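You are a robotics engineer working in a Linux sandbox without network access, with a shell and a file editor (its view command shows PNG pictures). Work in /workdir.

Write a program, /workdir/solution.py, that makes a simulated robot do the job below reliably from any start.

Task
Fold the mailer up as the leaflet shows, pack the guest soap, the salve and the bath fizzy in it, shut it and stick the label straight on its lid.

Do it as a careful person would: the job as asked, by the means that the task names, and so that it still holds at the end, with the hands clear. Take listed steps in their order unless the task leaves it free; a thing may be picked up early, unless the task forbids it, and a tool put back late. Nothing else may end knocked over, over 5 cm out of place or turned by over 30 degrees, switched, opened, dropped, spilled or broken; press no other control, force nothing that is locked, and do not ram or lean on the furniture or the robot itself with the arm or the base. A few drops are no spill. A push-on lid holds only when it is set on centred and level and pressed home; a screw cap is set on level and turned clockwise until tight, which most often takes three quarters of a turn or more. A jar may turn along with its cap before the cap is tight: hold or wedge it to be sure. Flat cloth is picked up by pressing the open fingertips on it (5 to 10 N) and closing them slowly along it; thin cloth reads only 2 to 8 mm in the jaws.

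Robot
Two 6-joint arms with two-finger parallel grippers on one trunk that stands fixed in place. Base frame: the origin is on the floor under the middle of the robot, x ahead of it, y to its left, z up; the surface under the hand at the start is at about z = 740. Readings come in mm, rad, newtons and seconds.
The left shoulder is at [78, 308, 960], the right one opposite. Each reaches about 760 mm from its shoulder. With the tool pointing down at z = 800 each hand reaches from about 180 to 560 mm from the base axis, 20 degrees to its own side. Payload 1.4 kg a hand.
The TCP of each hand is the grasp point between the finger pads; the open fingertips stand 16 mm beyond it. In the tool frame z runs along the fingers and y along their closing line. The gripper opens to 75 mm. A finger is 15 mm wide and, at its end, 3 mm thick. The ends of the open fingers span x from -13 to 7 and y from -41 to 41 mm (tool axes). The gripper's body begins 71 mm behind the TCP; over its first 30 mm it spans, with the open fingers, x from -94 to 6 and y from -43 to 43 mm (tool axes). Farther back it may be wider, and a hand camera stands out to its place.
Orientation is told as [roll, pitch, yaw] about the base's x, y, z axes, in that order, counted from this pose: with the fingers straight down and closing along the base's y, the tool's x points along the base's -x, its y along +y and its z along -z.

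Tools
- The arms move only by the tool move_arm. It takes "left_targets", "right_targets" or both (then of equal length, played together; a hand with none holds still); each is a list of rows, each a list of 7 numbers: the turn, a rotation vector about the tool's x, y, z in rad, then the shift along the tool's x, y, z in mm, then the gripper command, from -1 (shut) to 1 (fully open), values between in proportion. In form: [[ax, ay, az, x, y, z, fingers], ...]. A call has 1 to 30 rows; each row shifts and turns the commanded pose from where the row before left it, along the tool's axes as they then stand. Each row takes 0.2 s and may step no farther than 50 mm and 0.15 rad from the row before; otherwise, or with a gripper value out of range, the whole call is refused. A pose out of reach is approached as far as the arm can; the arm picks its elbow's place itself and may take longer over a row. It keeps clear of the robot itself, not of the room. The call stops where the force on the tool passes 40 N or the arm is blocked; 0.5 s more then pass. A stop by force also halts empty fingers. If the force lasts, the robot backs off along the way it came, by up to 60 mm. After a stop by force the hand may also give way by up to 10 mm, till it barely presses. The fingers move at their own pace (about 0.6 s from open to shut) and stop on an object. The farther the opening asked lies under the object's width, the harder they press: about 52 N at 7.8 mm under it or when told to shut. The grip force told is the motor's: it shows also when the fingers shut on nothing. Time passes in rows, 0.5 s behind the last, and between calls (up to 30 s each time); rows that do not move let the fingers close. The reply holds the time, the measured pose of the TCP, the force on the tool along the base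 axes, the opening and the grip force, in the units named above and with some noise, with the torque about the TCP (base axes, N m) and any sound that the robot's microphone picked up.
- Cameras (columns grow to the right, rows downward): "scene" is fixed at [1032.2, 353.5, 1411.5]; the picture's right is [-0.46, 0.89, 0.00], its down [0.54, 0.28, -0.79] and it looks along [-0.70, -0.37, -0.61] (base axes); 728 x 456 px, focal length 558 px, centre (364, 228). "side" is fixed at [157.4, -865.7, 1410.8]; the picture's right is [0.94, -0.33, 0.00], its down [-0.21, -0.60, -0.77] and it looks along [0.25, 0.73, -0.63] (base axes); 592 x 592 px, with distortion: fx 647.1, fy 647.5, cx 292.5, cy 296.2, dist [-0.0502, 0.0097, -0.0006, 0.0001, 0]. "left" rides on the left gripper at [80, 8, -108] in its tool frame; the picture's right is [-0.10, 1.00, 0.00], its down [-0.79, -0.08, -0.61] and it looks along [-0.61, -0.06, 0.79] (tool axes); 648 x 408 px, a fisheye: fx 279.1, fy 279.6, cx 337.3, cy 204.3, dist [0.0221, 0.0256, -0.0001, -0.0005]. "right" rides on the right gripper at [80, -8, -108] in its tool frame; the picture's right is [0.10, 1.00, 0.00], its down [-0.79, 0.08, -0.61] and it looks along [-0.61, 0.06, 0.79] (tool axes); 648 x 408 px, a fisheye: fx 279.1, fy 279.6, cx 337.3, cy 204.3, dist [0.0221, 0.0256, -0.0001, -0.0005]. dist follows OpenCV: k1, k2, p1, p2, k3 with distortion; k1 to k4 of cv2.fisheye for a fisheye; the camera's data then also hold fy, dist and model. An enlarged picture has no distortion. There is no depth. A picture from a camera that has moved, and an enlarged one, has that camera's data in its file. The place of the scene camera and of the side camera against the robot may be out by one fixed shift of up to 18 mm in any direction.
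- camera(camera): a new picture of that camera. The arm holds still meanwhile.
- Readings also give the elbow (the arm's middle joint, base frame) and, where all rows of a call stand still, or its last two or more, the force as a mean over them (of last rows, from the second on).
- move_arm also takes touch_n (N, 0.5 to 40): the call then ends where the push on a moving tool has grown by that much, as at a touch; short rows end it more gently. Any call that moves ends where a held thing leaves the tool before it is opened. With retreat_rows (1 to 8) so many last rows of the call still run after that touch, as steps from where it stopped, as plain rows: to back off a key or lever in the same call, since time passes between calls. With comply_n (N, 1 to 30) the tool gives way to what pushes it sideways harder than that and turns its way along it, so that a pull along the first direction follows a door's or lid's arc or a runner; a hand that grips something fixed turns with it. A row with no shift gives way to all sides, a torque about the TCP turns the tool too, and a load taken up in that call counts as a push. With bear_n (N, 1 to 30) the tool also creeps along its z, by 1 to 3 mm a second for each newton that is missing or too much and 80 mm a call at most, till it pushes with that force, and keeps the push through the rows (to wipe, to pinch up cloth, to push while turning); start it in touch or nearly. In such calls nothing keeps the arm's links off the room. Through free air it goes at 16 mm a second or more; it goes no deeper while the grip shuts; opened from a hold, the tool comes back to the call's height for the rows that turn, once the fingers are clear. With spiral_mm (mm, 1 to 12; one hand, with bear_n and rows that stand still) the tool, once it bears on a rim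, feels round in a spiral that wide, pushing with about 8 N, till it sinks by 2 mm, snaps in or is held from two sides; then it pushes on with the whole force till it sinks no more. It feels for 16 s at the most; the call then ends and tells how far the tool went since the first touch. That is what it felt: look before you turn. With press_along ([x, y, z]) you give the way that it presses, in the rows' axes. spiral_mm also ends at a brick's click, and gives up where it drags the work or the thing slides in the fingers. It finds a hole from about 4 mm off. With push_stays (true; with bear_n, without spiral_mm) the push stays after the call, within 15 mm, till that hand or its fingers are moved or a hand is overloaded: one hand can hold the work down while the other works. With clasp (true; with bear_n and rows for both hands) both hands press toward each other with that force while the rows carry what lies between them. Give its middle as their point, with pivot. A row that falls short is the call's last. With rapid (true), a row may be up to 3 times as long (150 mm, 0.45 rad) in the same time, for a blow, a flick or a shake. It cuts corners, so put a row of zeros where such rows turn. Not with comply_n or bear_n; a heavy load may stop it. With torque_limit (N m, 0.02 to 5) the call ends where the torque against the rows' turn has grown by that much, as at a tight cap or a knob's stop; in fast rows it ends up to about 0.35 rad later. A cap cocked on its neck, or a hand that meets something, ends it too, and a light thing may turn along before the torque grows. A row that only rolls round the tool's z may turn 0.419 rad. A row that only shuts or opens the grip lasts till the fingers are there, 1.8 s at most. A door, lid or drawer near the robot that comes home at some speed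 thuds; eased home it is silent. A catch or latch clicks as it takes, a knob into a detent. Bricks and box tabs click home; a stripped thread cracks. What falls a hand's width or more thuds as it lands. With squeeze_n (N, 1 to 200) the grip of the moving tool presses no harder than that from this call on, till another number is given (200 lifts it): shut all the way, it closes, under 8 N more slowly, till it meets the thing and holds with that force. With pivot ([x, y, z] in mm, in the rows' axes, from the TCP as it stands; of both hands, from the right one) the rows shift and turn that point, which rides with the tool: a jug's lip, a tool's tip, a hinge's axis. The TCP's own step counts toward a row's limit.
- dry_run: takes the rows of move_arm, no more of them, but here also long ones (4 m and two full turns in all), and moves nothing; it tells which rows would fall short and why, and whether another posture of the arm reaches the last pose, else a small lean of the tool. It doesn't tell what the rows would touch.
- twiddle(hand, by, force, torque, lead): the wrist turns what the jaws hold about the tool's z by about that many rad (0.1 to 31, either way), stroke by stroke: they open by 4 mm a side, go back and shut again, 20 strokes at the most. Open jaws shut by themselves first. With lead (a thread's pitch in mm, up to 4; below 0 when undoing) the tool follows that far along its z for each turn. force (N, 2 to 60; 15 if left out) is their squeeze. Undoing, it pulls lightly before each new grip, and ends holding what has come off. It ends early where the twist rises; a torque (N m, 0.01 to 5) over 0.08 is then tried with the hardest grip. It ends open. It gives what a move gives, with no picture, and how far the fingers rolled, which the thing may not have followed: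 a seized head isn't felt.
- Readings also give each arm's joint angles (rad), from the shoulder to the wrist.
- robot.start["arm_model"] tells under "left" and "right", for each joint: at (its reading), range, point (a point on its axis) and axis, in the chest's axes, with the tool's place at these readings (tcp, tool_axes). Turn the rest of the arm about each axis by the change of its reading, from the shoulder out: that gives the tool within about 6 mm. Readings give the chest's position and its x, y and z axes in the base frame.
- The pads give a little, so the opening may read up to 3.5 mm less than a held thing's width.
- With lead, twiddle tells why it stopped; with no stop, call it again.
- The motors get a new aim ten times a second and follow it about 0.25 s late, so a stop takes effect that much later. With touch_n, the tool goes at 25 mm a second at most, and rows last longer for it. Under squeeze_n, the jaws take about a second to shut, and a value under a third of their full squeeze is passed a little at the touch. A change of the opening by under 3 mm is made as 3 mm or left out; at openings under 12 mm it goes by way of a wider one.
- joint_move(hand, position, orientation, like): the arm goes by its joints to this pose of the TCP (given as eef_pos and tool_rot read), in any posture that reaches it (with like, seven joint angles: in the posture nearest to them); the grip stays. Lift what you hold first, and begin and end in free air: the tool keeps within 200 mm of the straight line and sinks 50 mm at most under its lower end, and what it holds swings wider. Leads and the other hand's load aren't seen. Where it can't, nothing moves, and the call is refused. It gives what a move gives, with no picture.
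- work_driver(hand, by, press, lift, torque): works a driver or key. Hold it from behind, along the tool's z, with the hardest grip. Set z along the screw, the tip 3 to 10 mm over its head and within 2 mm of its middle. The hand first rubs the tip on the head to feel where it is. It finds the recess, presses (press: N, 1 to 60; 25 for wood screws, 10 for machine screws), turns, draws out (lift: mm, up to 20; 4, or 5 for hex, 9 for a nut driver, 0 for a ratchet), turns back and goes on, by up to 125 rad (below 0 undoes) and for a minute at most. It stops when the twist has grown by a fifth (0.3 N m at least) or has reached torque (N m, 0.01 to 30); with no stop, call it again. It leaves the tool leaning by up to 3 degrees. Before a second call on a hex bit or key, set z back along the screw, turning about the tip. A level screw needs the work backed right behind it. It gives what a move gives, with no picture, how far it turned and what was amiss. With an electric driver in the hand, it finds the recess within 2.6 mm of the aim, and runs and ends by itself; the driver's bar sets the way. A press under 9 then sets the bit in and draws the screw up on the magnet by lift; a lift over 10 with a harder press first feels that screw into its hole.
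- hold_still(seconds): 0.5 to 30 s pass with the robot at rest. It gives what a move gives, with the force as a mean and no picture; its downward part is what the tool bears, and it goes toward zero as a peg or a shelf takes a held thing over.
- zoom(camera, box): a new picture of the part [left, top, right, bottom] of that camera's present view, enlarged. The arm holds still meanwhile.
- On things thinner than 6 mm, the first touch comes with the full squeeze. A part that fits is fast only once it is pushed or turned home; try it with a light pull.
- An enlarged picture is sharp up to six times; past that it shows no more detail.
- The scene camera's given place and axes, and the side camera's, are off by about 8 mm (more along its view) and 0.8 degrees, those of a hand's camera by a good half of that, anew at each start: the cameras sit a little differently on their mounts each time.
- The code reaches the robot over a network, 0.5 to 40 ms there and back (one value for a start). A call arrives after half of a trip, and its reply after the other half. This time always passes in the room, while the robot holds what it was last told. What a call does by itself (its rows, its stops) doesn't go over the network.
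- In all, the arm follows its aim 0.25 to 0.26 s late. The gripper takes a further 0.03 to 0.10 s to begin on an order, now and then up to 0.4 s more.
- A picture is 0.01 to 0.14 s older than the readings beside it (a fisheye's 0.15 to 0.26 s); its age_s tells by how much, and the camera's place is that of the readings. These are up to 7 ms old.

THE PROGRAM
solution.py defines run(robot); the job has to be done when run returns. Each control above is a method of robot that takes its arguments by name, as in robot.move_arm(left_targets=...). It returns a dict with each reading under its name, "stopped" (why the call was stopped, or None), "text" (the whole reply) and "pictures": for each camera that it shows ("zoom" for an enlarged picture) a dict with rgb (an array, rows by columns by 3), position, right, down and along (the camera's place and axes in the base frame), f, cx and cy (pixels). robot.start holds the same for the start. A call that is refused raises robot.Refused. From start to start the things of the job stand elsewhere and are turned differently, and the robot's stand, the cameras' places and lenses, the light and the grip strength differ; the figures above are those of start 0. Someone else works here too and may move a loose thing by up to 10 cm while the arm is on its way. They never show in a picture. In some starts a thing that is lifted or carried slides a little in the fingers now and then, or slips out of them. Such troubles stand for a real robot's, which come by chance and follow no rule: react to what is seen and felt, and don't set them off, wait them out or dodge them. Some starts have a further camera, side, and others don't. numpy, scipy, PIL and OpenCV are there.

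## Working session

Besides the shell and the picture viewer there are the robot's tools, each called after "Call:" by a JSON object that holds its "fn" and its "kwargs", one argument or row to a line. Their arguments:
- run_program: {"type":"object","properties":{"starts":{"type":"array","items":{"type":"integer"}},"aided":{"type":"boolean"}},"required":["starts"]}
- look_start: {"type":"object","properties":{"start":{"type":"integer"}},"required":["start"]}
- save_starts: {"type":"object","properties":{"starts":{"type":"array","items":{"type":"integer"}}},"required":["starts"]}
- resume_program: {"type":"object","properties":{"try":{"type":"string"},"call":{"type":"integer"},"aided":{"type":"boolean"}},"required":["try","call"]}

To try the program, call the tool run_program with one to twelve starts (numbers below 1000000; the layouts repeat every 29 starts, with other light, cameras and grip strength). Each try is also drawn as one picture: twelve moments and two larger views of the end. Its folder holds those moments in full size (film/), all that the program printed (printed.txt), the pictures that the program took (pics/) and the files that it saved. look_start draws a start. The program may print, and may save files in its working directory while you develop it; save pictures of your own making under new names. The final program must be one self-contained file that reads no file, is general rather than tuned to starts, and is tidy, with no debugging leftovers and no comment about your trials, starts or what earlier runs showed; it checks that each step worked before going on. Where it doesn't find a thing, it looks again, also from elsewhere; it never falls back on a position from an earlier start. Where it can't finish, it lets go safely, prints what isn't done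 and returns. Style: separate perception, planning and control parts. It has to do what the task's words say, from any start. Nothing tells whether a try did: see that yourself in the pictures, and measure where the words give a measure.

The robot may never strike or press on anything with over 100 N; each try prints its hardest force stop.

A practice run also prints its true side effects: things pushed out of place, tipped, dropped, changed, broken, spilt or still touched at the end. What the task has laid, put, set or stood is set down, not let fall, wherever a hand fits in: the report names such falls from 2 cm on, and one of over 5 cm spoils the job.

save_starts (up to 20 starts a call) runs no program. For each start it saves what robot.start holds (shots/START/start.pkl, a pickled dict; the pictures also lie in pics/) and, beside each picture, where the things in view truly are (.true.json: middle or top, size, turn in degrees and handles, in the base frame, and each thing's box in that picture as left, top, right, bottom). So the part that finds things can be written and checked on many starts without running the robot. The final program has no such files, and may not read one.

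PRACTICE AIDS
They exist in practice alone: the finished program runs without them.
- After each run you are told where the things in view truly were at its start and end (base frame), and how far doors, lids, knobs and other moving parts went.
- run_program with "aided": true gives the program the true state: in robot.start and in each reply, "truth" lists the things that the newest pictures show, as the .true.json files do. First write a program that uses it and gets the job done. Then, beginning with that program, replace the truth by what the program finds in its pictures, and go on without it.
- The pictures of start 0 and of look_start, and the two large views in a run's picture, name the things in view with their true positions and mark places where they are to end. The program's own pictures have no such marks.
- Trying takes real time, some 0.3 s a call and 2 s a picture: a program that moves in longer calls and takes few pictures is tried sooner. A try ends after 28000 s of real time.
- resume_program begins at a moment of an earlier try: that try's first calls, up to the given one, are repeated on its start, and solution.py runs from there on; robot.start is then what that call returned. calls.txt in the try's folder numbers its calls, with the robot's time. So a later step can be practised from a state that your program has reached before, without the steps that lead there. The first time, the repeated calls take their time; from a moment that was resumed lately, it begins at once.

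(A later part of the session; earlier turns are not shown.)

View /workdir/tmp/m.png

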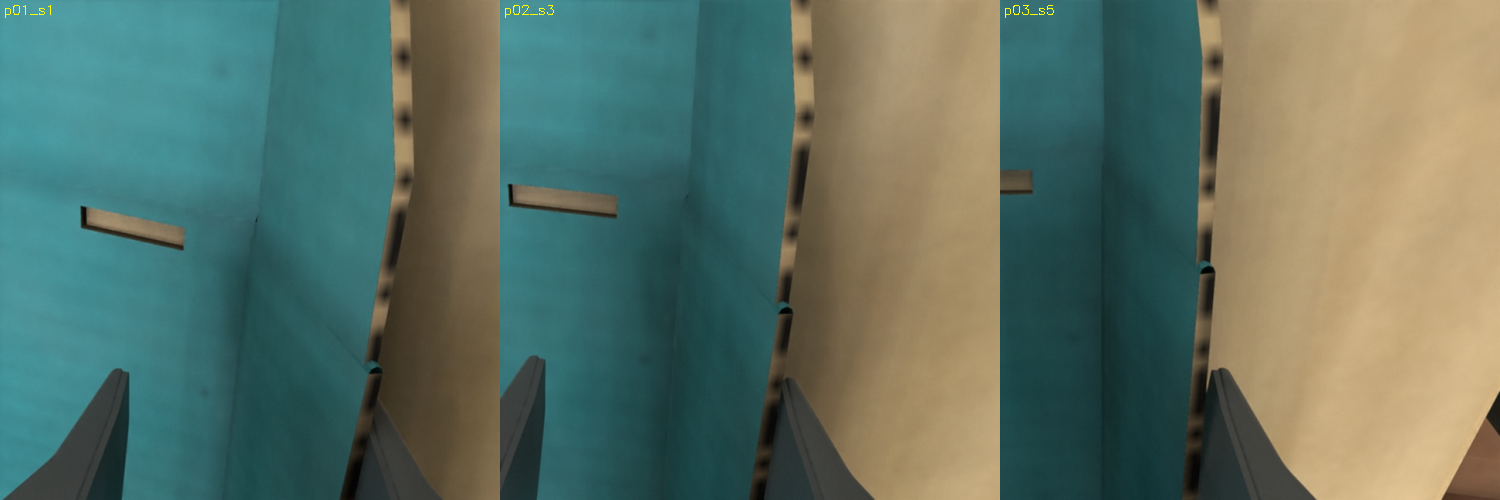

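```bash
cd /workdir
sed -i "s/'k':1e-3/'k':2.2e-3,'mu':(1.7,.5,.5)/" des.py
python3 - <<'E'
p='src/45_folds.py'; s=open(p).read()
a=s.index('def fold_front_wall'); b=s.index('def fold_ear')
s=s[:a]+'''def fold_front_wall(start):
    """The stroke that pushes the front wall over with one finger, and the one that leaves it."""
    def push(angle, radius=47.0, newtons=0.0):
        frame = panel_frames({"front": angle})["front"]
        return Waypoint(apply(frame, (36, -56.5 - radius, 0)), 0, (30, -np.interp(angle, (60, 100), (18, 0))),
                        16, newtons * frame[:3, 2], FORWARD).but((0, 0, 3 * (angle > 90)))

    return ([push(start - 15, 72).but((0, 0, 50)), push(start - 25, 62),
             *(push(angle, 44, max(angle - 30, 0) / 12) for angle in np.linspace(start - 15, OVERFOLD, 8))],
            [push(110, 44, 3), push(80, 44), push(62, 47), push(62, 47).but((0, 0, 45))])


'''+s[b:]
s=s.replace("newtons=wall / 40","newtons=wall / 24").replace("max(angle, 0) / 170","max(angle, 0) / 75").replace("-RIGHTWARD * outer / 50","-RIGHTWARD * outer / 30")
open(p,'w').write(s)
p='src/60_job.py'; s=open(p).read()
a=s.index('        fold = fold_front_wall('); b=s.index('    def fold_ears')
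s=s[:a]+'''        push, leave = fold_front_wall(self.angles["front"])
        with self.pinned("left", [(x, 18) for x in (20, 35, 50)], push, {"front": OVERFOLD}, against=(0, -0.4)):
            self.do("right", push)
            self.rig.wait(SETTING_TIME)
            self.mark("front", "front")
            self.go("right", leave, 80)

'''+s[b:]
s=s.replace("[(30, -90), (60, -90)]","[(x, -88) for x in (-15, 15, 45)]")
s=s.replace("[(x, 0) for x in (60, 100, 140)]","[(x, 0) for x in (20, 60, 140)]")
open(p,'w').write(s)
E
python3 build.py; python3 tmp/d6.py 2 | sed 's/np.float64//g' | cut -c1-170
```

```text
pin left (30, 172) 0 [16, 0] 20
lift t16 [335.1, -22.1, -90.0] rf=17 | 
pin left (10, -20) 0 [0, -8] 21
heave 6 (0, 50) ((88.0), 24) t34 [335.5, -18.7, -87.2] back=77 lid=12 rf=31 | 
handover t50 [375.2, -21.8, -84.9] back=43 lid=4 rf=27 | 
pin right (-15, -88) 0 [0, -32] 12
   ! {'LIMnear Lbody~Rj5': 23, 'LIMIT left 4': 0, 'LIMnear Lfin2-~Rj5': 21} go_both<go<heave<fold_walls self.heave("left", second) [[21, 37, 168, -90, 43, -63]]
heave 22 ((47.52), 15) ((136.0), 0) t68 [375.6, -20.7, -84.4] back=130 lid=7 lbe=-3 rbe=-3 rf=27 | Lfin1/left flap 2.4, LIMnear Lfin2-~Rj5 21
   ! {'LIMIT left 4': 0, 'LIMnear Lfin2-~Rj5': 21, 'LIMnear Lbody~Rj5': 23} go_both<go<heave<fold_walls self.heave("left", second) [[8, 34, 107, 15, 25, -45]]
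tilt t76 [385.1, -25.8, -81.1] back=73 lid=3 lf=9 rf=27 | Lfin1/left flap 1.1
catch t80 [378.3, -21.2, -83.2] front=62 back=74 lf=4 rf=27 | 
up t85 [379.3, -29.6, -84.4] front=96 back=76 lid=7 lf=3 rf=27 | 
let go t87 [384.6, -28.6, -83.1] front=54 back=75 lid=6 lf=3 rf=27 | 
pin left (50, 18) 0 [40, -8] 6
front t107 [397.4, -31.4, -76.3] front=134 back=76 lid=7 lfe=-5 lf=3 rfe=-5 rf=27 | 
pin right (140, 0) 0 [8, -8] 17
ear t132 [397.3, -30.1, -76.8] front=78 back=76 lid=6 lbe=130 lf=4 rf=27 | 
   ! {'LIMnear Lcam~beam': 1} go_both<go<do<fold_ears self.do(hand, push) [[42, 33, 108, 26, 80, -33]]
ear t148 [397.3, -30.5, -76.6] front=85 back=76 lid=7 lfe=140 lbe=77 lf=4 rf=27 | 
pin left (140, 0) 30 [24, 8] 15
   ! {'LIMIT right 4': 0, 'FORCE right': 44} travel<do<fold_ears self.do(hand, push) [[5, 72, 31, 87, 52, -31]]
   ! {'LIMIT right 4': 0} go_both<go<do<fold_ears self.do(hand, push) [[8, 44, 120, -21, 41, 42]]
ear t174 [398.0, -30.3, -76.4] front=78 back=74 lid=6 lfe=82 lbe=77 lf=4 rbe=128 rf=27 | 
ear t189 [399.8, -29.7, -75.9] front=87 back=75 lid=6 lfe=82 lbe=77 lf=4 rfe=140 rbe=76 rf=27 | 
end t197 [399.7, -29.8, -76.0] front=78 back=75 lid=6 lfe=82 lbe=77 lf=4 rfe=82 rbe=76 rf=27 | 
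pin left (30, 172) 30 [16, -16] 19
lift t17 [310.0, -164.3, -90.0] rf=18 | 
pin left (10, -20) 0 [8, 0] 21
heave -6 (0, 50) ((68.0), 40) t34 [309.9, -162.1, -88.1] back=57 lid=12 rf=44 | 
handover t49 [369.6, -173.6, -82.8] back=31 lid=3 lf=6 rf=30 | Lfin1/left flap 4.5
pin right (-15, -88) 0 [0, -32] 13
   ! {'LIMnear Rcyl~beam': 11, 'LIMnear Rwrist~beam': 10, 'FORCE right': 47} go_both<go<do<pinned<__enter__<fold_walls with self.pinned("right", [(x, -88) for x in (-15, 
   ! {'LIMnear Rwrist~beam': 10, 'LIMnear Rcyl~beam': 11, 'LIMnear Lbody~Rj5': 23, 'LIMnear Lfin2-~Rj5': 19} go_both<go<heave<fold_walls self.heave("left", second) [[53, 
heave 22 ((36.72), 30) ((136.0), 0) t69 [371.2, -172.9, -82.1] back=104 lid=40 rf=28 | Lfin1/left flap 7, LIMnear Lfin2-~Rj5 19, LIMnear Rwrist~beam 11
   ! {'LIMnear Lfin2-~Rj5': 19, 'LIMnear Rwrist~beam': 11, 'LIMnear Lbody~Rj5': 25} go_both<go<heave<fold_walls self.heave("left", second) [[28, 38, 106, -17, 39, -13]]
   ! {'LIMnear Rwrist~beam': 11, 'LIMnear Rcyl~beam': 13} go_both<go<pinned<__exit__<fold_walls with self.pinned("right", [(x, -88) for x in (-15, [[53, -5, 156, 5, 112, 
tilt t77 [353.3, -175.2, -80.8] back=58 lid=20 lf=21 rf=28 | Lfin1/left flap 7.1
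catch t81 [361.3, -172.8, -82.0] front=59 back=60 lid=22 lf=5 rf=28 | Rfin1/front 13.1
up t86 [372.5, -175.3, -83.7] front=91 back=60 lid=24 lf=16 rf=28 | 
let go t87 [370.6, -176.3, -82.2] front=52 back=60 lid=24 lf=16 rf=28 | 
pin left (50, 18) 15 [40, 0] 8
front t104 [386.1, -179.2, -73.9] front=132 back=60 lid=23 lfe=-4 lf=16 rfe=-4 rf=28 | 
pin right (140, 0) 0 [0, -8] 17
ear t132 [382.2, -226.6, -72.4] front=77 back=39 lid=23 lbe=-4 lf=16 rf=28 | 
   ! {'Rj5/tuck': (0.5)} go_both<go<fold_ears self.go(hand, leave, 80) [[32, 12, 129, -4, 72, 59]]
   ! {'LIMnear Lcam~beam': 0, 'Lcam/beam': (74.5)} go_both<go<do<fold_ears self.do(hand, push) [[56, 53, 71, 40, 84, -17]]
ear t148 [382.2, -226.1, -72.3] front=77 back=60 lid=23 lbe=11 lf=16 rf=28 | 
pin left (140, 0) 30 [0, 0] 18
   ! {'LIMIT right 3': 0, 'FORCE right': 95} travel<do<fold_ears self.do(hand, push) [[-14, 83, 14, 109, 59, -59]]
   ! {'LIMIT right 4': 0, 'Rcam/feeder': (93.2), 'LIMIT right 3': 0, 'FORCE right': 108} go_both<go<do<fold_ears self.do(hand, push) [[-19, 52, 94, 40, 31, -10]]
ear t178 [382.5, -222.3, -72.4] front=77 back=60 lid=23 lbe=11 lf=16 rf=28 | Rcam/feeder 93.2, FORCE right 108
   ! {'Rcam/feeder': (86.1), 'LIMIT right 4': 0, 'LIMIT right 3': 0, 'FORCE right': 93} go_both<go<fold_ears self.go(hand, leave, 80) [[-24, 77, 14, 113, 49, -47]]
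ear t194 [381.8, -221.7, -72.7] front=85 back=60 lid=23 lbe=11 lf=16 rfe=139 rf=28 | 
end t203 [381.8, -221.6, -72.6] front=77 back=60 lid=23 lbe=11 lf=16 rfe=82 rf=28 | 
```

```bash
cd /workdir && sed -i "s/'k':2.2e-3/'k':1.6e-3/" des.py && python3 - <<'E'
p='src/60_job.py'; s=open(p).read()
s=s.replace("for x in (-15, 15, 45)","for x in (25, 50)")
a=s.index('    def fold_ears'); b=s.index('        level, scoop = ')
s=s[:a]+'''    def take_front_wall(self, hand, goal):
        self.observe("front")
        wall = self.angles["front"]
        around = holding_front(max(wall, 68), opening=36)
        around = around.but(holding_front(wall).pose[:3, 3] - around.pose[:3, 3])
        self.do(hand, [around.but((0, -4, 0), back=45), around.but((0, -4, 0)), around.but(opening=0.0), holding_front(95)])
        self.carry_box(hand, goal)
        self.angles["front"] = 90

    def leave_front_wall(self, hand):
        self.go(hand, [holding_front(75)] + [holding_front(75, opening=36).but(back=back) for back in (0, 45)], 80)

    def fold_ears(self, hand):
        for wall in ("back", "front"):
            self.observe(wall)
            push, leave = fold_ear(wall, self.angles[wall])
            self.do(hand, push)
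            self.rig.wait(SETTING_TIME)
            self.mark("ear", f"{hand} {wall} ear", wall)
            self.go(hand, leave, 80)

    def fold_side(self, hand):
        holder = OTHER[hand]
        self.observe()
'''+s[b:]
s=s.replace('''        self.go(holder, [holding_front(85, opening=30).but(back=back) for back in (0, 45)], 80)
        self.rest()
''','').replace('''    def roll_side(self, hand):
        holder = OTHER[hand]
''','''    def roll_side(self, hand):
''')
s=s.replace("level, scoop = self.last[holder], scoop_wing()","level, scoop = self.here(holder), scoop_wing()")
s=s.replace('''    def go_both(''','''    def here(self, hand):
        """The waypoint at which a hand is aimed now."""
        step = Waypoint((0, 0, 0), 0, opening=self.rig.opening[hand])
        return for_hand(hand, [step.but(pose=inverse(self.box) @ self.rig.aim(hand))])[0]

    def go_both(''')
open(p,'w').write(s)
E
cat > tmp/d7.py <<'E'
import sys; sys.path.insert(0,'/workdir')
from des import *
A={'front':49,'back':73,'right flap':22}
for b,f,l in (((383,-22,-86),(538,-426,-72),740),((390,-165,-90),(400,-510,-90),640))[:int(sys.argv[1])]:
    job=scene(b,f,l,angles=A); watch(job)
    job.take_front_wall('right',on_table(370,b[1],-90)); job.mark('held'); job.fold_ears('left'); job.fold_side('left'); job.roll_side('left')
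E
python3 build.py; python3 tmp/d7.py 2 | sed 's/np.float64//g'
cat > exp/e26.py <<'E'
Job.observe=true_observe; PEEK.update(('raised','left','done'))
def run(robot):
    job=begin(robot); rig=job.rig
    job.take_front_wall('right',on_table(370,-35,-90)); job.mark('held'); job.fold_ears('left'); checkpoint(job,'ears'); job.fold_side('left'); job.observe(); checkpoint(job,'raised')
    st=roll_wing(); job.do('left',st[:4])
    for i,w in enumerate(st[4:]):
        job.go('left',[w]); status(job,str(i),['left'])
        if i in(3,5,7): close(job,f's{i}','left',(-90,0,40),45)
    job.go('left',[job.last['left'].but(opening=30)]*2); job.withdraw('left',(0,-30,90)); job.mark('done')
E
python3 build.py exp/e26.py runs/040_start3/ck_letgo.pkl
```

```text
held t7 [376.8, -19.5, -89.0] front=93 back=72 rf=22 | 
ear t19 [376.5, -21.9, -90.3] front=94 back=69 lbe=127 rf=22 | 
ear t34 [380.1, -34.4, -91.5] front=92 back=72 lfe=106 lbe=75 rf=22 | 
rolled up t41 [376.3, -26.6, -89.8] front=92 back=72 lfe=103 lbe=75 rt=4 rf=22 | Rfin1/front 12.1
pinch t44 [373.4, -26.2, -89.8] front=93 back=72 lfe=61 lbe=75 lt=30 li=27 rf=22 | Rfin1/front 18.2
raised t53 [373.9, -30.1, -89.9] front=92 back=69 lfe=89 lbe=82 lo=71 lt=29 li=10 rf=22 | Rfin1/front 3.2
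left t55 [375.4, -28.9, -90.6] front=92 back=71 lfe=89 lbe=75 lo=40 lt=27 li=15 rf=22 | Rfin1/front 9.4
rolled t61 [379.7, -31.2, -90.8] front=91 back=72 lfe=90 lbe=90 lo=90 lt=45 li=110 rf=22 | Rfin1/front 5.9
done t63 [375.3, -14.5, -88.1] front=92 back=72 lfe=89 lbe=74 lo=52 lt=32 li=61 rf=22 | 
held t7 [376.6, -164.6, -89.5] front=93 back=72 rf=22 | 
ear t21 [375.8, -166.2, -90.2] front=94 back=69 lbe=130 rf=22 | 
ear t36 [381.9, -179.2, -91.5] front=92 back=72 lfe=104 lbe=77 rf=22 | 
rolled up t42 [376.8, -170.2, -89.4] front=92 back=72 lfe=92 lbe=77 rt=4 rf=22 | Rfin1/front 12
pinch t46 [372.9, -168.1, -89.5] front=93 back=72 lfe=59 lbe=77 lt=31 li=27 rf=22 | Rfin1/front 24
raised t55 [373.8, -174.0, -89.8] front=92 back=70 lfe=89 lbe=84 lo=76 lt=24 li=5 rf=22 | 
left t57 [375.1, -172.7, -90.4] front=92 back=71 lfe=89 lbe=77 lo=42 lt=26 li=15 rf=22 | Rfin1/front 9.5
rolled t63 [378.6, -174.6, -89.7] front=92 back=72 lfe=90 lbe=97 lo=90 lt=12 li=107 rf=22 | Rfin1/front 6.2
done t65 [373.6, -162.0, -88.3] front=92 back=72 lfe=90 lbe=77 lo=53 lt=32 li=59 rf=22 | 
resume at call 130
```

```bash
cd /workdir && ls src exp tmp | head -150
```

```text
exp:
a2.py
a3.py
a4.py
a5.py
a6.py
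dev.py
e1.py
e10.py
e11.py
e12.py
e13.py
e14.py
e15.py
e16.py
e17.py
e18.py
e19.py
e2.py
e20.py
e21.py
e22.py
e23.py
e24.py
e25.py
e26.py
e3.py
e4.py
e5.py
e6.py
e7.py
e8.py
e9.py
flat.py
frc.py
lib0.py
top.py

src:
00_head.py
10_mailer.py
20_arm.py
30_view.py
40_plan.py
42_room.py
45_folds.py
50_control.py
60_job.py

tmp:
a.py
cal0.pkl
d1.py
d2.py
d3.py
d4.py
d5.py
d6.py
d6b.py
d7.py
h1.py
lay.pkl
lay.py
lay2.py
lay3.py
layouts.pkl
m.png
m2.png
r0.png
r1.png
scenes0.png
scenes1.png
t0.png
t1.png
t2.png
t3.png
```

```bash
cd /workdir && cat src/00_head.py src/10_mailer.py src/20_arm.py
```

```text
"""Fold a gift mailer, pack it, shut it and label it.

Lengths are in mm.  A pose is a 4 x 4 matrix.  A hand's pose is that of its fingertips, with the
tool's axes.  The box frame lies on the table under the middle of the mailer's bottom, with X to
the right and Y towards the lid.
"""
import contextlib
import copy
import itertools

import cv2
import numpy as np
from scipy import ndimage
from scipy.optimize import least_squares
from scipy.spatial.distance import cdist

TABLE_Z = 740.0
HANDS = ("left", "right")
SIDE = {"left": -1, "right": 1}
OTHER = {"left": "right", "right": "left"}
RIGHTWARD, FORWARD, DOWN = np.diag([1.0, -1.0, -1.0])


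class Failure(Exception):
    """A step that could not be done."""


# ======================================================================================
# Geometry
# ======================================================================================

def unit(v):
    v = np.asarray(v, float)
    return v / (np.linalg.norm(v, axis=-1, keepdims=True) + 1e-12)


def sind(degrees):
    return np.sin(np.radians(degrees))


def cosd(degrees):
    return np.cos(np.radians(degrees))


def rotation(vector):
    return cv2.Rodrigues(np.asarray(vector, float))[0]


def rotation_vector(matrix):
    axis = np.array([matrix[2, 1] - matrix[1, 2], matrix[0, 2] - matrix[2, 0],
                     matrix[1, 0] - matrix[0, 1]]) / 2
    sine = np.linalg.norm(axis)
    return axis * np.arctan2(sine, (np.trace(matrix) - 1) / 2) / max(sine, 1e-12)


def pose(position=(0, 0, 0), axes=None):
    result = np.eye(4)
    result[:3, 3] = position
    if axes is not None:
        result[:3, :3] = axes
    return result


def inverse(frame):
    return pose(-frame[:3, :3].T @ frame[:3, 3], frame[:3, :3].T)


def apply(frame, points):
    return np.asarray(points, float) @ frame[:3, :3].T + frame[:3, 3]


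def on_table(x, y, yaw):
    """The frame that lies on the table at x, y, turned by yaw degrees."""
    return pose((x, y, TABLE_Z), rotation((0, 0, np.radians(yaw))))


def place_of(frame):
    """x, y and yaw of a frame that lies on the table."""
    return np.array([frame[0, 3], frame[1, 3], np.degrees(np.arctan2(frame[1, 0], frame[0, 0]))])


def turn_about(point, axis, degrees):
    axes = rotation(unit(axis) * np.radians(degrees))
    return pose(point - axes @ np.asarray(point, float), axes)


def blend(first, second, share):
    turn = rotation_vector(first[:3, :3].T @ second[:3, :3])
    return pose(first[:3, 3] + share * (second[:3, 3] - first[:3, 3]),
                first[:3, :3] @ rotation(share * turn))


def separation(first, second):
    """Distance (mm) and angle (rad) between two poses."""
    return (np.linalg.norm(first[:3, 3] - second[:3, 3]),
            np.linalg.norm(rotation_vector(first[:3, :3].T @ second[:3, :3])))


def arc(x, y, radius, start, end, count=5):
    return [(x + radius * cosd(a), y + radius * sind(a)) for a in np.linspace(start, end, count)]


# ======================================================================================
# The mailer: its panels as they lie in the flat blank
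# ======================================================================================

CARD = 3.0


class Panel:
    """A stiff piece of the blank; it rises about a crease through `hinge` on its parent."""

    def __init__(self, parent, hinge, outward, outline):
        self.parent = parent
        self.hinge = np.array([*hinge, CARD / 2])
        self.axis = np.cross([*outward, 0], [0, 0, 1.0])
        self.outline = np.array(outline, float)

    def samples(self, step=16):
        """Points that are spread evenly over the panel."""
        low, high = self.outline.min(0), self.outline.max(0)
        xs, ys = (np.linspace(a, b, 2 + int((b - a) / step)) for a, b in zip(low, high))
        return [(x, y, CARD / 2) for x in xs for y in ys
                if cv2.pointPolygonTest(self.outline.astype(np.float32), (x, y), True) > -4]


def make_panels():
    def both_halves(half):
        return half + [(-x, y) for x, y in half[::-1] if abs(x) > 1e-6]

    panels = {
        "bottom": Panel(None, (0, 0), (0, 1), both_halves([(98, -56.5), (98, 56.5)])),
        "front": Panel("bottom", (0, -56.5), (0, -1),
                       both_halves(arc(0, -114.3, 11, 90, 0) + [(95, -114.3), (95, -56.5)])),
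        "back": Panel("bottom", (0, 56.5), (0, 1), both_halves([(95, 56.5), (95, 114.3)])),
        "lid": Panel("back", (0, 114.3), (0, 1), both_halves([(87, 114.3), (87, 223)])),
        "tuck": Panel("lid", (0, 223), (0, 1), both_halves([(82, 223)] + arc(60, 252, 22, 0, 90))),
    }
    ear = [(95, 59.5), (142, 59.5), (147, 64.5), (147, 96), (122, 110), (95, 112)]
    wings = [
        ("front ear", "front", 95, [(x, -y) for x, y in ear[::-1]]),
        ("back ear", "back", 95, ear),
        ("outer", "bottom", 98, [(98, -56.5), (101, -57.7), (156.5, -57.7), (156.5, 57.7),
                                 (101, 57.7), (98, 56.5)]),
        ("top", "{} outer", 156.5, [(156.5, -54), (162, -54), (162, 54), (156.5, 54)]),
        ("inner", "{} top", 162, [(162, -54), (218.5, -50.5), (218.5, 50.5), (162, 54)]),
        ("flap", "lid", 87, [(87, 116), (95, 117.5), (105, 123), (115, 132.5), (125, 145.5),
                             (135, 162), (135, 199), (87, 216)]),
    ]
    for hand, side in SIDE.items():
        for name, parent, crease, outline in wings:
            panels[f"{hand} {name}"] = Panel(parent.format(hand), (side * crease, 0), (side, 0),
                                             [(side * x, y) for x, y in outline[::side]])
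    return panels


PANELS = make_panels()
SLOTS = [np.array([(89, 18), (93.5, 18), (93.5, 41), (89, 41)]) * (sx, sy)
         for sx in (-1, 1) for sy in (-1, 1)]


def panel_frames(angles):
    """Where each panel of the flat blank is carried by the given crease angles (degrees)."""
    frames = {"bottom": np.eye(4)}
    for name, panel in PANELS.items():
        if panel.parent:
            frames[name] = frames[panel.parent] @ turn_about(panel.hinge, panel.axis,
                                                             angles.get(name, 0.0))
    return frames


# ======================================================================================
# The arms: kinematics, and what lies between their readings and the truth
# ======================================================================================

JOINT_LOW = np.array([-2.583, -1.536, 0.36, -1.536, 0.2, -2.059])    # short of a straight elbow or wrist
JOINT_HIGH = np.array([3.019, 2.059, 3.054, 1.536, 3.107, 2.059])
JOINT_STIFFNESS = np.array([240.0, 300.0, 280.0, 30.0, 18.0, 15.0])
JOINT_LEVER = np.array([350.0, 300.0, 280.0, 200.0, 170.0, 130.0])   # about how far the hand goes per rad
SHOULDER = np.array([60.0, -300.0, 960.0])
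UPPER_ARM, FOREARM, FOREARM_BEND, WRIST_LINK = 264.0, 252.24, 0.2402, 74.3
TIP_FROM_TCP = np.array([-5.0, 0.0, 16.0])
TIP_FROM_WRIST = np.array([44.0, 0.0, 166.1]) + TIP_FROM_TCP
FULL_GAP, TIP_WIDTH, TIP_THICKNESS = 75.0, 12.0, 2.5
MIRROR = np.diag([1.0, -1.0, 1.0, 1.0])


def as_right(hand, frame):
    """The left arm is the mirror image of the right one."""
    return MIRROR @ frame @ MIRROR if hand == "left" else frame


def joint_angles(hand, tip):
    """The six joint angles for a fingertip pose; the elbow is straight where it is too far."""
    tip = as_right(hand, tip)
    across, _, along = tip[:3, :3].T
    wrist = apply(tip, -TIP_FROM_WRIST) - SHOULDER
    outward = unit([wrist[0], wrist[1], 0])
    normal = np.array([-outward[1], outward[0], 0])
    pitch = np.arctan2(along @ outward, along[2]) % (2 * np.pi)
    swivel = np.cos(pitch) * outward - [0, 0, np.sin(pitch)]
    reach = wrist @ outward - WRIST_LINK * np.sin(pitch) - 20
    height = wrist[2] - WRIST_LINK * np.cos(pitch)
    elbow = np.arccos(np.clip((reach ** 2 + height ** 2 - UPPER_ARM ** 2 - FOREARM ** 2)
                              / (2 * UPPER_ARM * FOREARM), -1, 1))
    shoulder = np.arctan2(reach, height) - np.arctan2(FOREARM * np.sin(elbow),
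                                                      UPPER_ARM + FOREARM * np.cos(elbow))
    return np.array([np.arctan2(outward[1], outward[0]), shoulder, elbow + FOREARM_BEND,
                     pitch - shoulder - elbow - FOREARM_BEND,
                     np.pi / 2 - np.arcsin(np.clip(along @ normal, -1, 1)),
                     np.arctan2(-swivel @ tip[:3, 1], swivel @ across)])


def joint_margin(hand, tip):
    """How far (rad) the nearest joint is from its end; below zero the pose is out of reach."""
    angles = joint_angles(hand, tip)
    return min((angles - JOINT_LOW).min(), (JOINT_HIGH - angles).min())


def arm_chain(angles):
    """Fingertip pose of the right arm, and a point on and the direction of each joint's axis."""
    links = ((0, 0, 0), (20, 0, 0), (0, 0, UPPER_ARM), (-60, 0, 245), (0, 0, WRIST_LINK), (0, 0, 0))
    point, axes, points, directions = SHOULDER, np.eye(3), [], []
    for link, axis, angle in zip(links, (2, 1, 1, 1, 0, 2), angles - [0, 0, 0, 0, np.pi / 2, 0]):
        point = point + axes @ link
        points.append(point)
        directions.append(axes[:, axis])
        axes = axes @ rotation(np.eye(3)[axis] * angle)
    return pose(point + axes @ TIP_FROM_WRIST, axes), np.array(points), np.array(directions)


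def within_reach(hand, tip):
    """This pose, or the nearest one that the joints allow."""
    angles = np.clip(joint_angles(hand, tip), JOINT_LOW + 0.01, JOINT_HIGH - 0.01)
    return as_right(hand, arm_chain(angles)[0])


def gravity_torques(angles):
    """Roughly what the arm's own weight puts on each joint (N m)."""
    tip, points, directions = arm_chain(angles)
    centres = np.array([points[0], points[1:3].mean(0), points[2:4].mean(0),
                        points[4] - 50 * directions[4], points[4], apply(tip, (-39, 0, -116))])
    weights = np.triu(np.tile([0, 13.7, 9.8, 4.5, 3.9, 5.9], (6, 1)))
    moments = (weights @ centres - weights.sum(1)[:, None] * points) / 1000
    return moments[:, 0] * directions[:, 1] - moments[:, 1] * directions[:, 0]


def pushing(hand, tip, force):
    """The pose to aim at so that the soft joints make fingertips held at `tip` exert `force`."""
    angles = joint_angles(hand, tip)
    rest, points, directions = arm_chain(angles)
    levers = np.cross(directions, rest[:3, 3] - points) / 1000
    torques = levers @ (np.asarray(force) * (1, SIDE[hand], 1))
    return tip @ as_right(hand, inverse(rest) @ arm_chain(angles + torques / JOINT_STIFFNESS)[0])


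class ArmModel:
    """Joint offsets, sag and play of one arm, and how its base and its camera really sit."""

    SPREAD = np.r_[0.5, 1, 1, 4, 3, 3,                 # joint offsets, degrees
                   0.01, 0.1, 0.15, 0.5, 0.5, 0.01,    # sag, degrees per N m
                   0.01, 0.01, 0.01, 0.25, 0.25, 0.01, # play, degrees
                   15, 15, 10, 0.4, 0.4, 0.4,          # base, mm and degrees
                   3, 3, 3, 0.5, 0.5, 0.5]             # camera, mm and degrees

    def __init__(self, hand, mount):
        self.hand = hand
        self.mount = mount
        self.errors = np.zeros(len(self.SPREAD))

    def tip_at(self, angles, torques):
        offset, sag, play, base, _ = self.errors.reshape(5, 6)
        tip = arm_chain(angles + np.radians(offset + sag * torques + play * np.tanh(torques / 0.1)))[0]
        tilt = rotation(np.radians(base[3:]))
        return as_right(self.hand, pose(SHOULDER - tilt @ SHOULDER + base[:3], tilt) @ tip)

    def camera_on(self, tip):
        slip = self.errors[-6:]
        return tip @ self.mount @ pose(slip[:3], rotation(np.radians(slip[3:])))

    def true_pose(self, read):
        angles = joint_angles(self.hand, read)
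        nominal = as_right(self.hand, arm_chain(angles)[0])
        return read @ inverse(nominal) @ self.tip_at(angles, gravity_torques(angles))

    def read_pose(self, true):
        read = true
        for _ in range(4):
            read = read @ inverse(self.true_pose(read)) @ true
        return read


def calibrate(models, sightings, blank):
    """Fit the arm models to (hand, read pose, camera pose in the box frame) triples.

    Returns the blank's frame and the root mean square of what is left unexplained (mm).
    """
    postures = [joint_angles(hand, read) for hand, read, _ in sightings]
    torques = [gravity_torques(angles) for angles in postures]

    def misfit(x):
        for hand, share in zip(HANDS, x[3:].reshape(2, -1)):
            models[hand].errors = share * ArmModel.SPREAD
        box, rows = on_table(*x[:3]), []
        for (hand, _, seen), angles, torque in zip(sightings, postures, torques):
            gap = inverse(box @ seen) @ models[hand].camera_on(models[hand].tip_at(angles, torque))
            rows += [apply(gap, (0, 0, 150)) - (0, 0, 150), 150 * rotation_vector(gap[:3, :3])]
        return np.r_[np.ravel(rows) / 0.4, x[3:]]

    fit = least_squares(misfit, np.r_[place_of(blank), np.zeros(2 * len(ArmModel.SPREAD))],
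                        loss="soft_l1", f_scale=2.5, max_nfev=25, ftol=1e-4)
    left_over = misfit(fit.x)[:6 * len(sightings)] * 0.4
    return on_table(*fit.x[:3]), float(np.sqrt(np.mean(left_over ** 2)))
```

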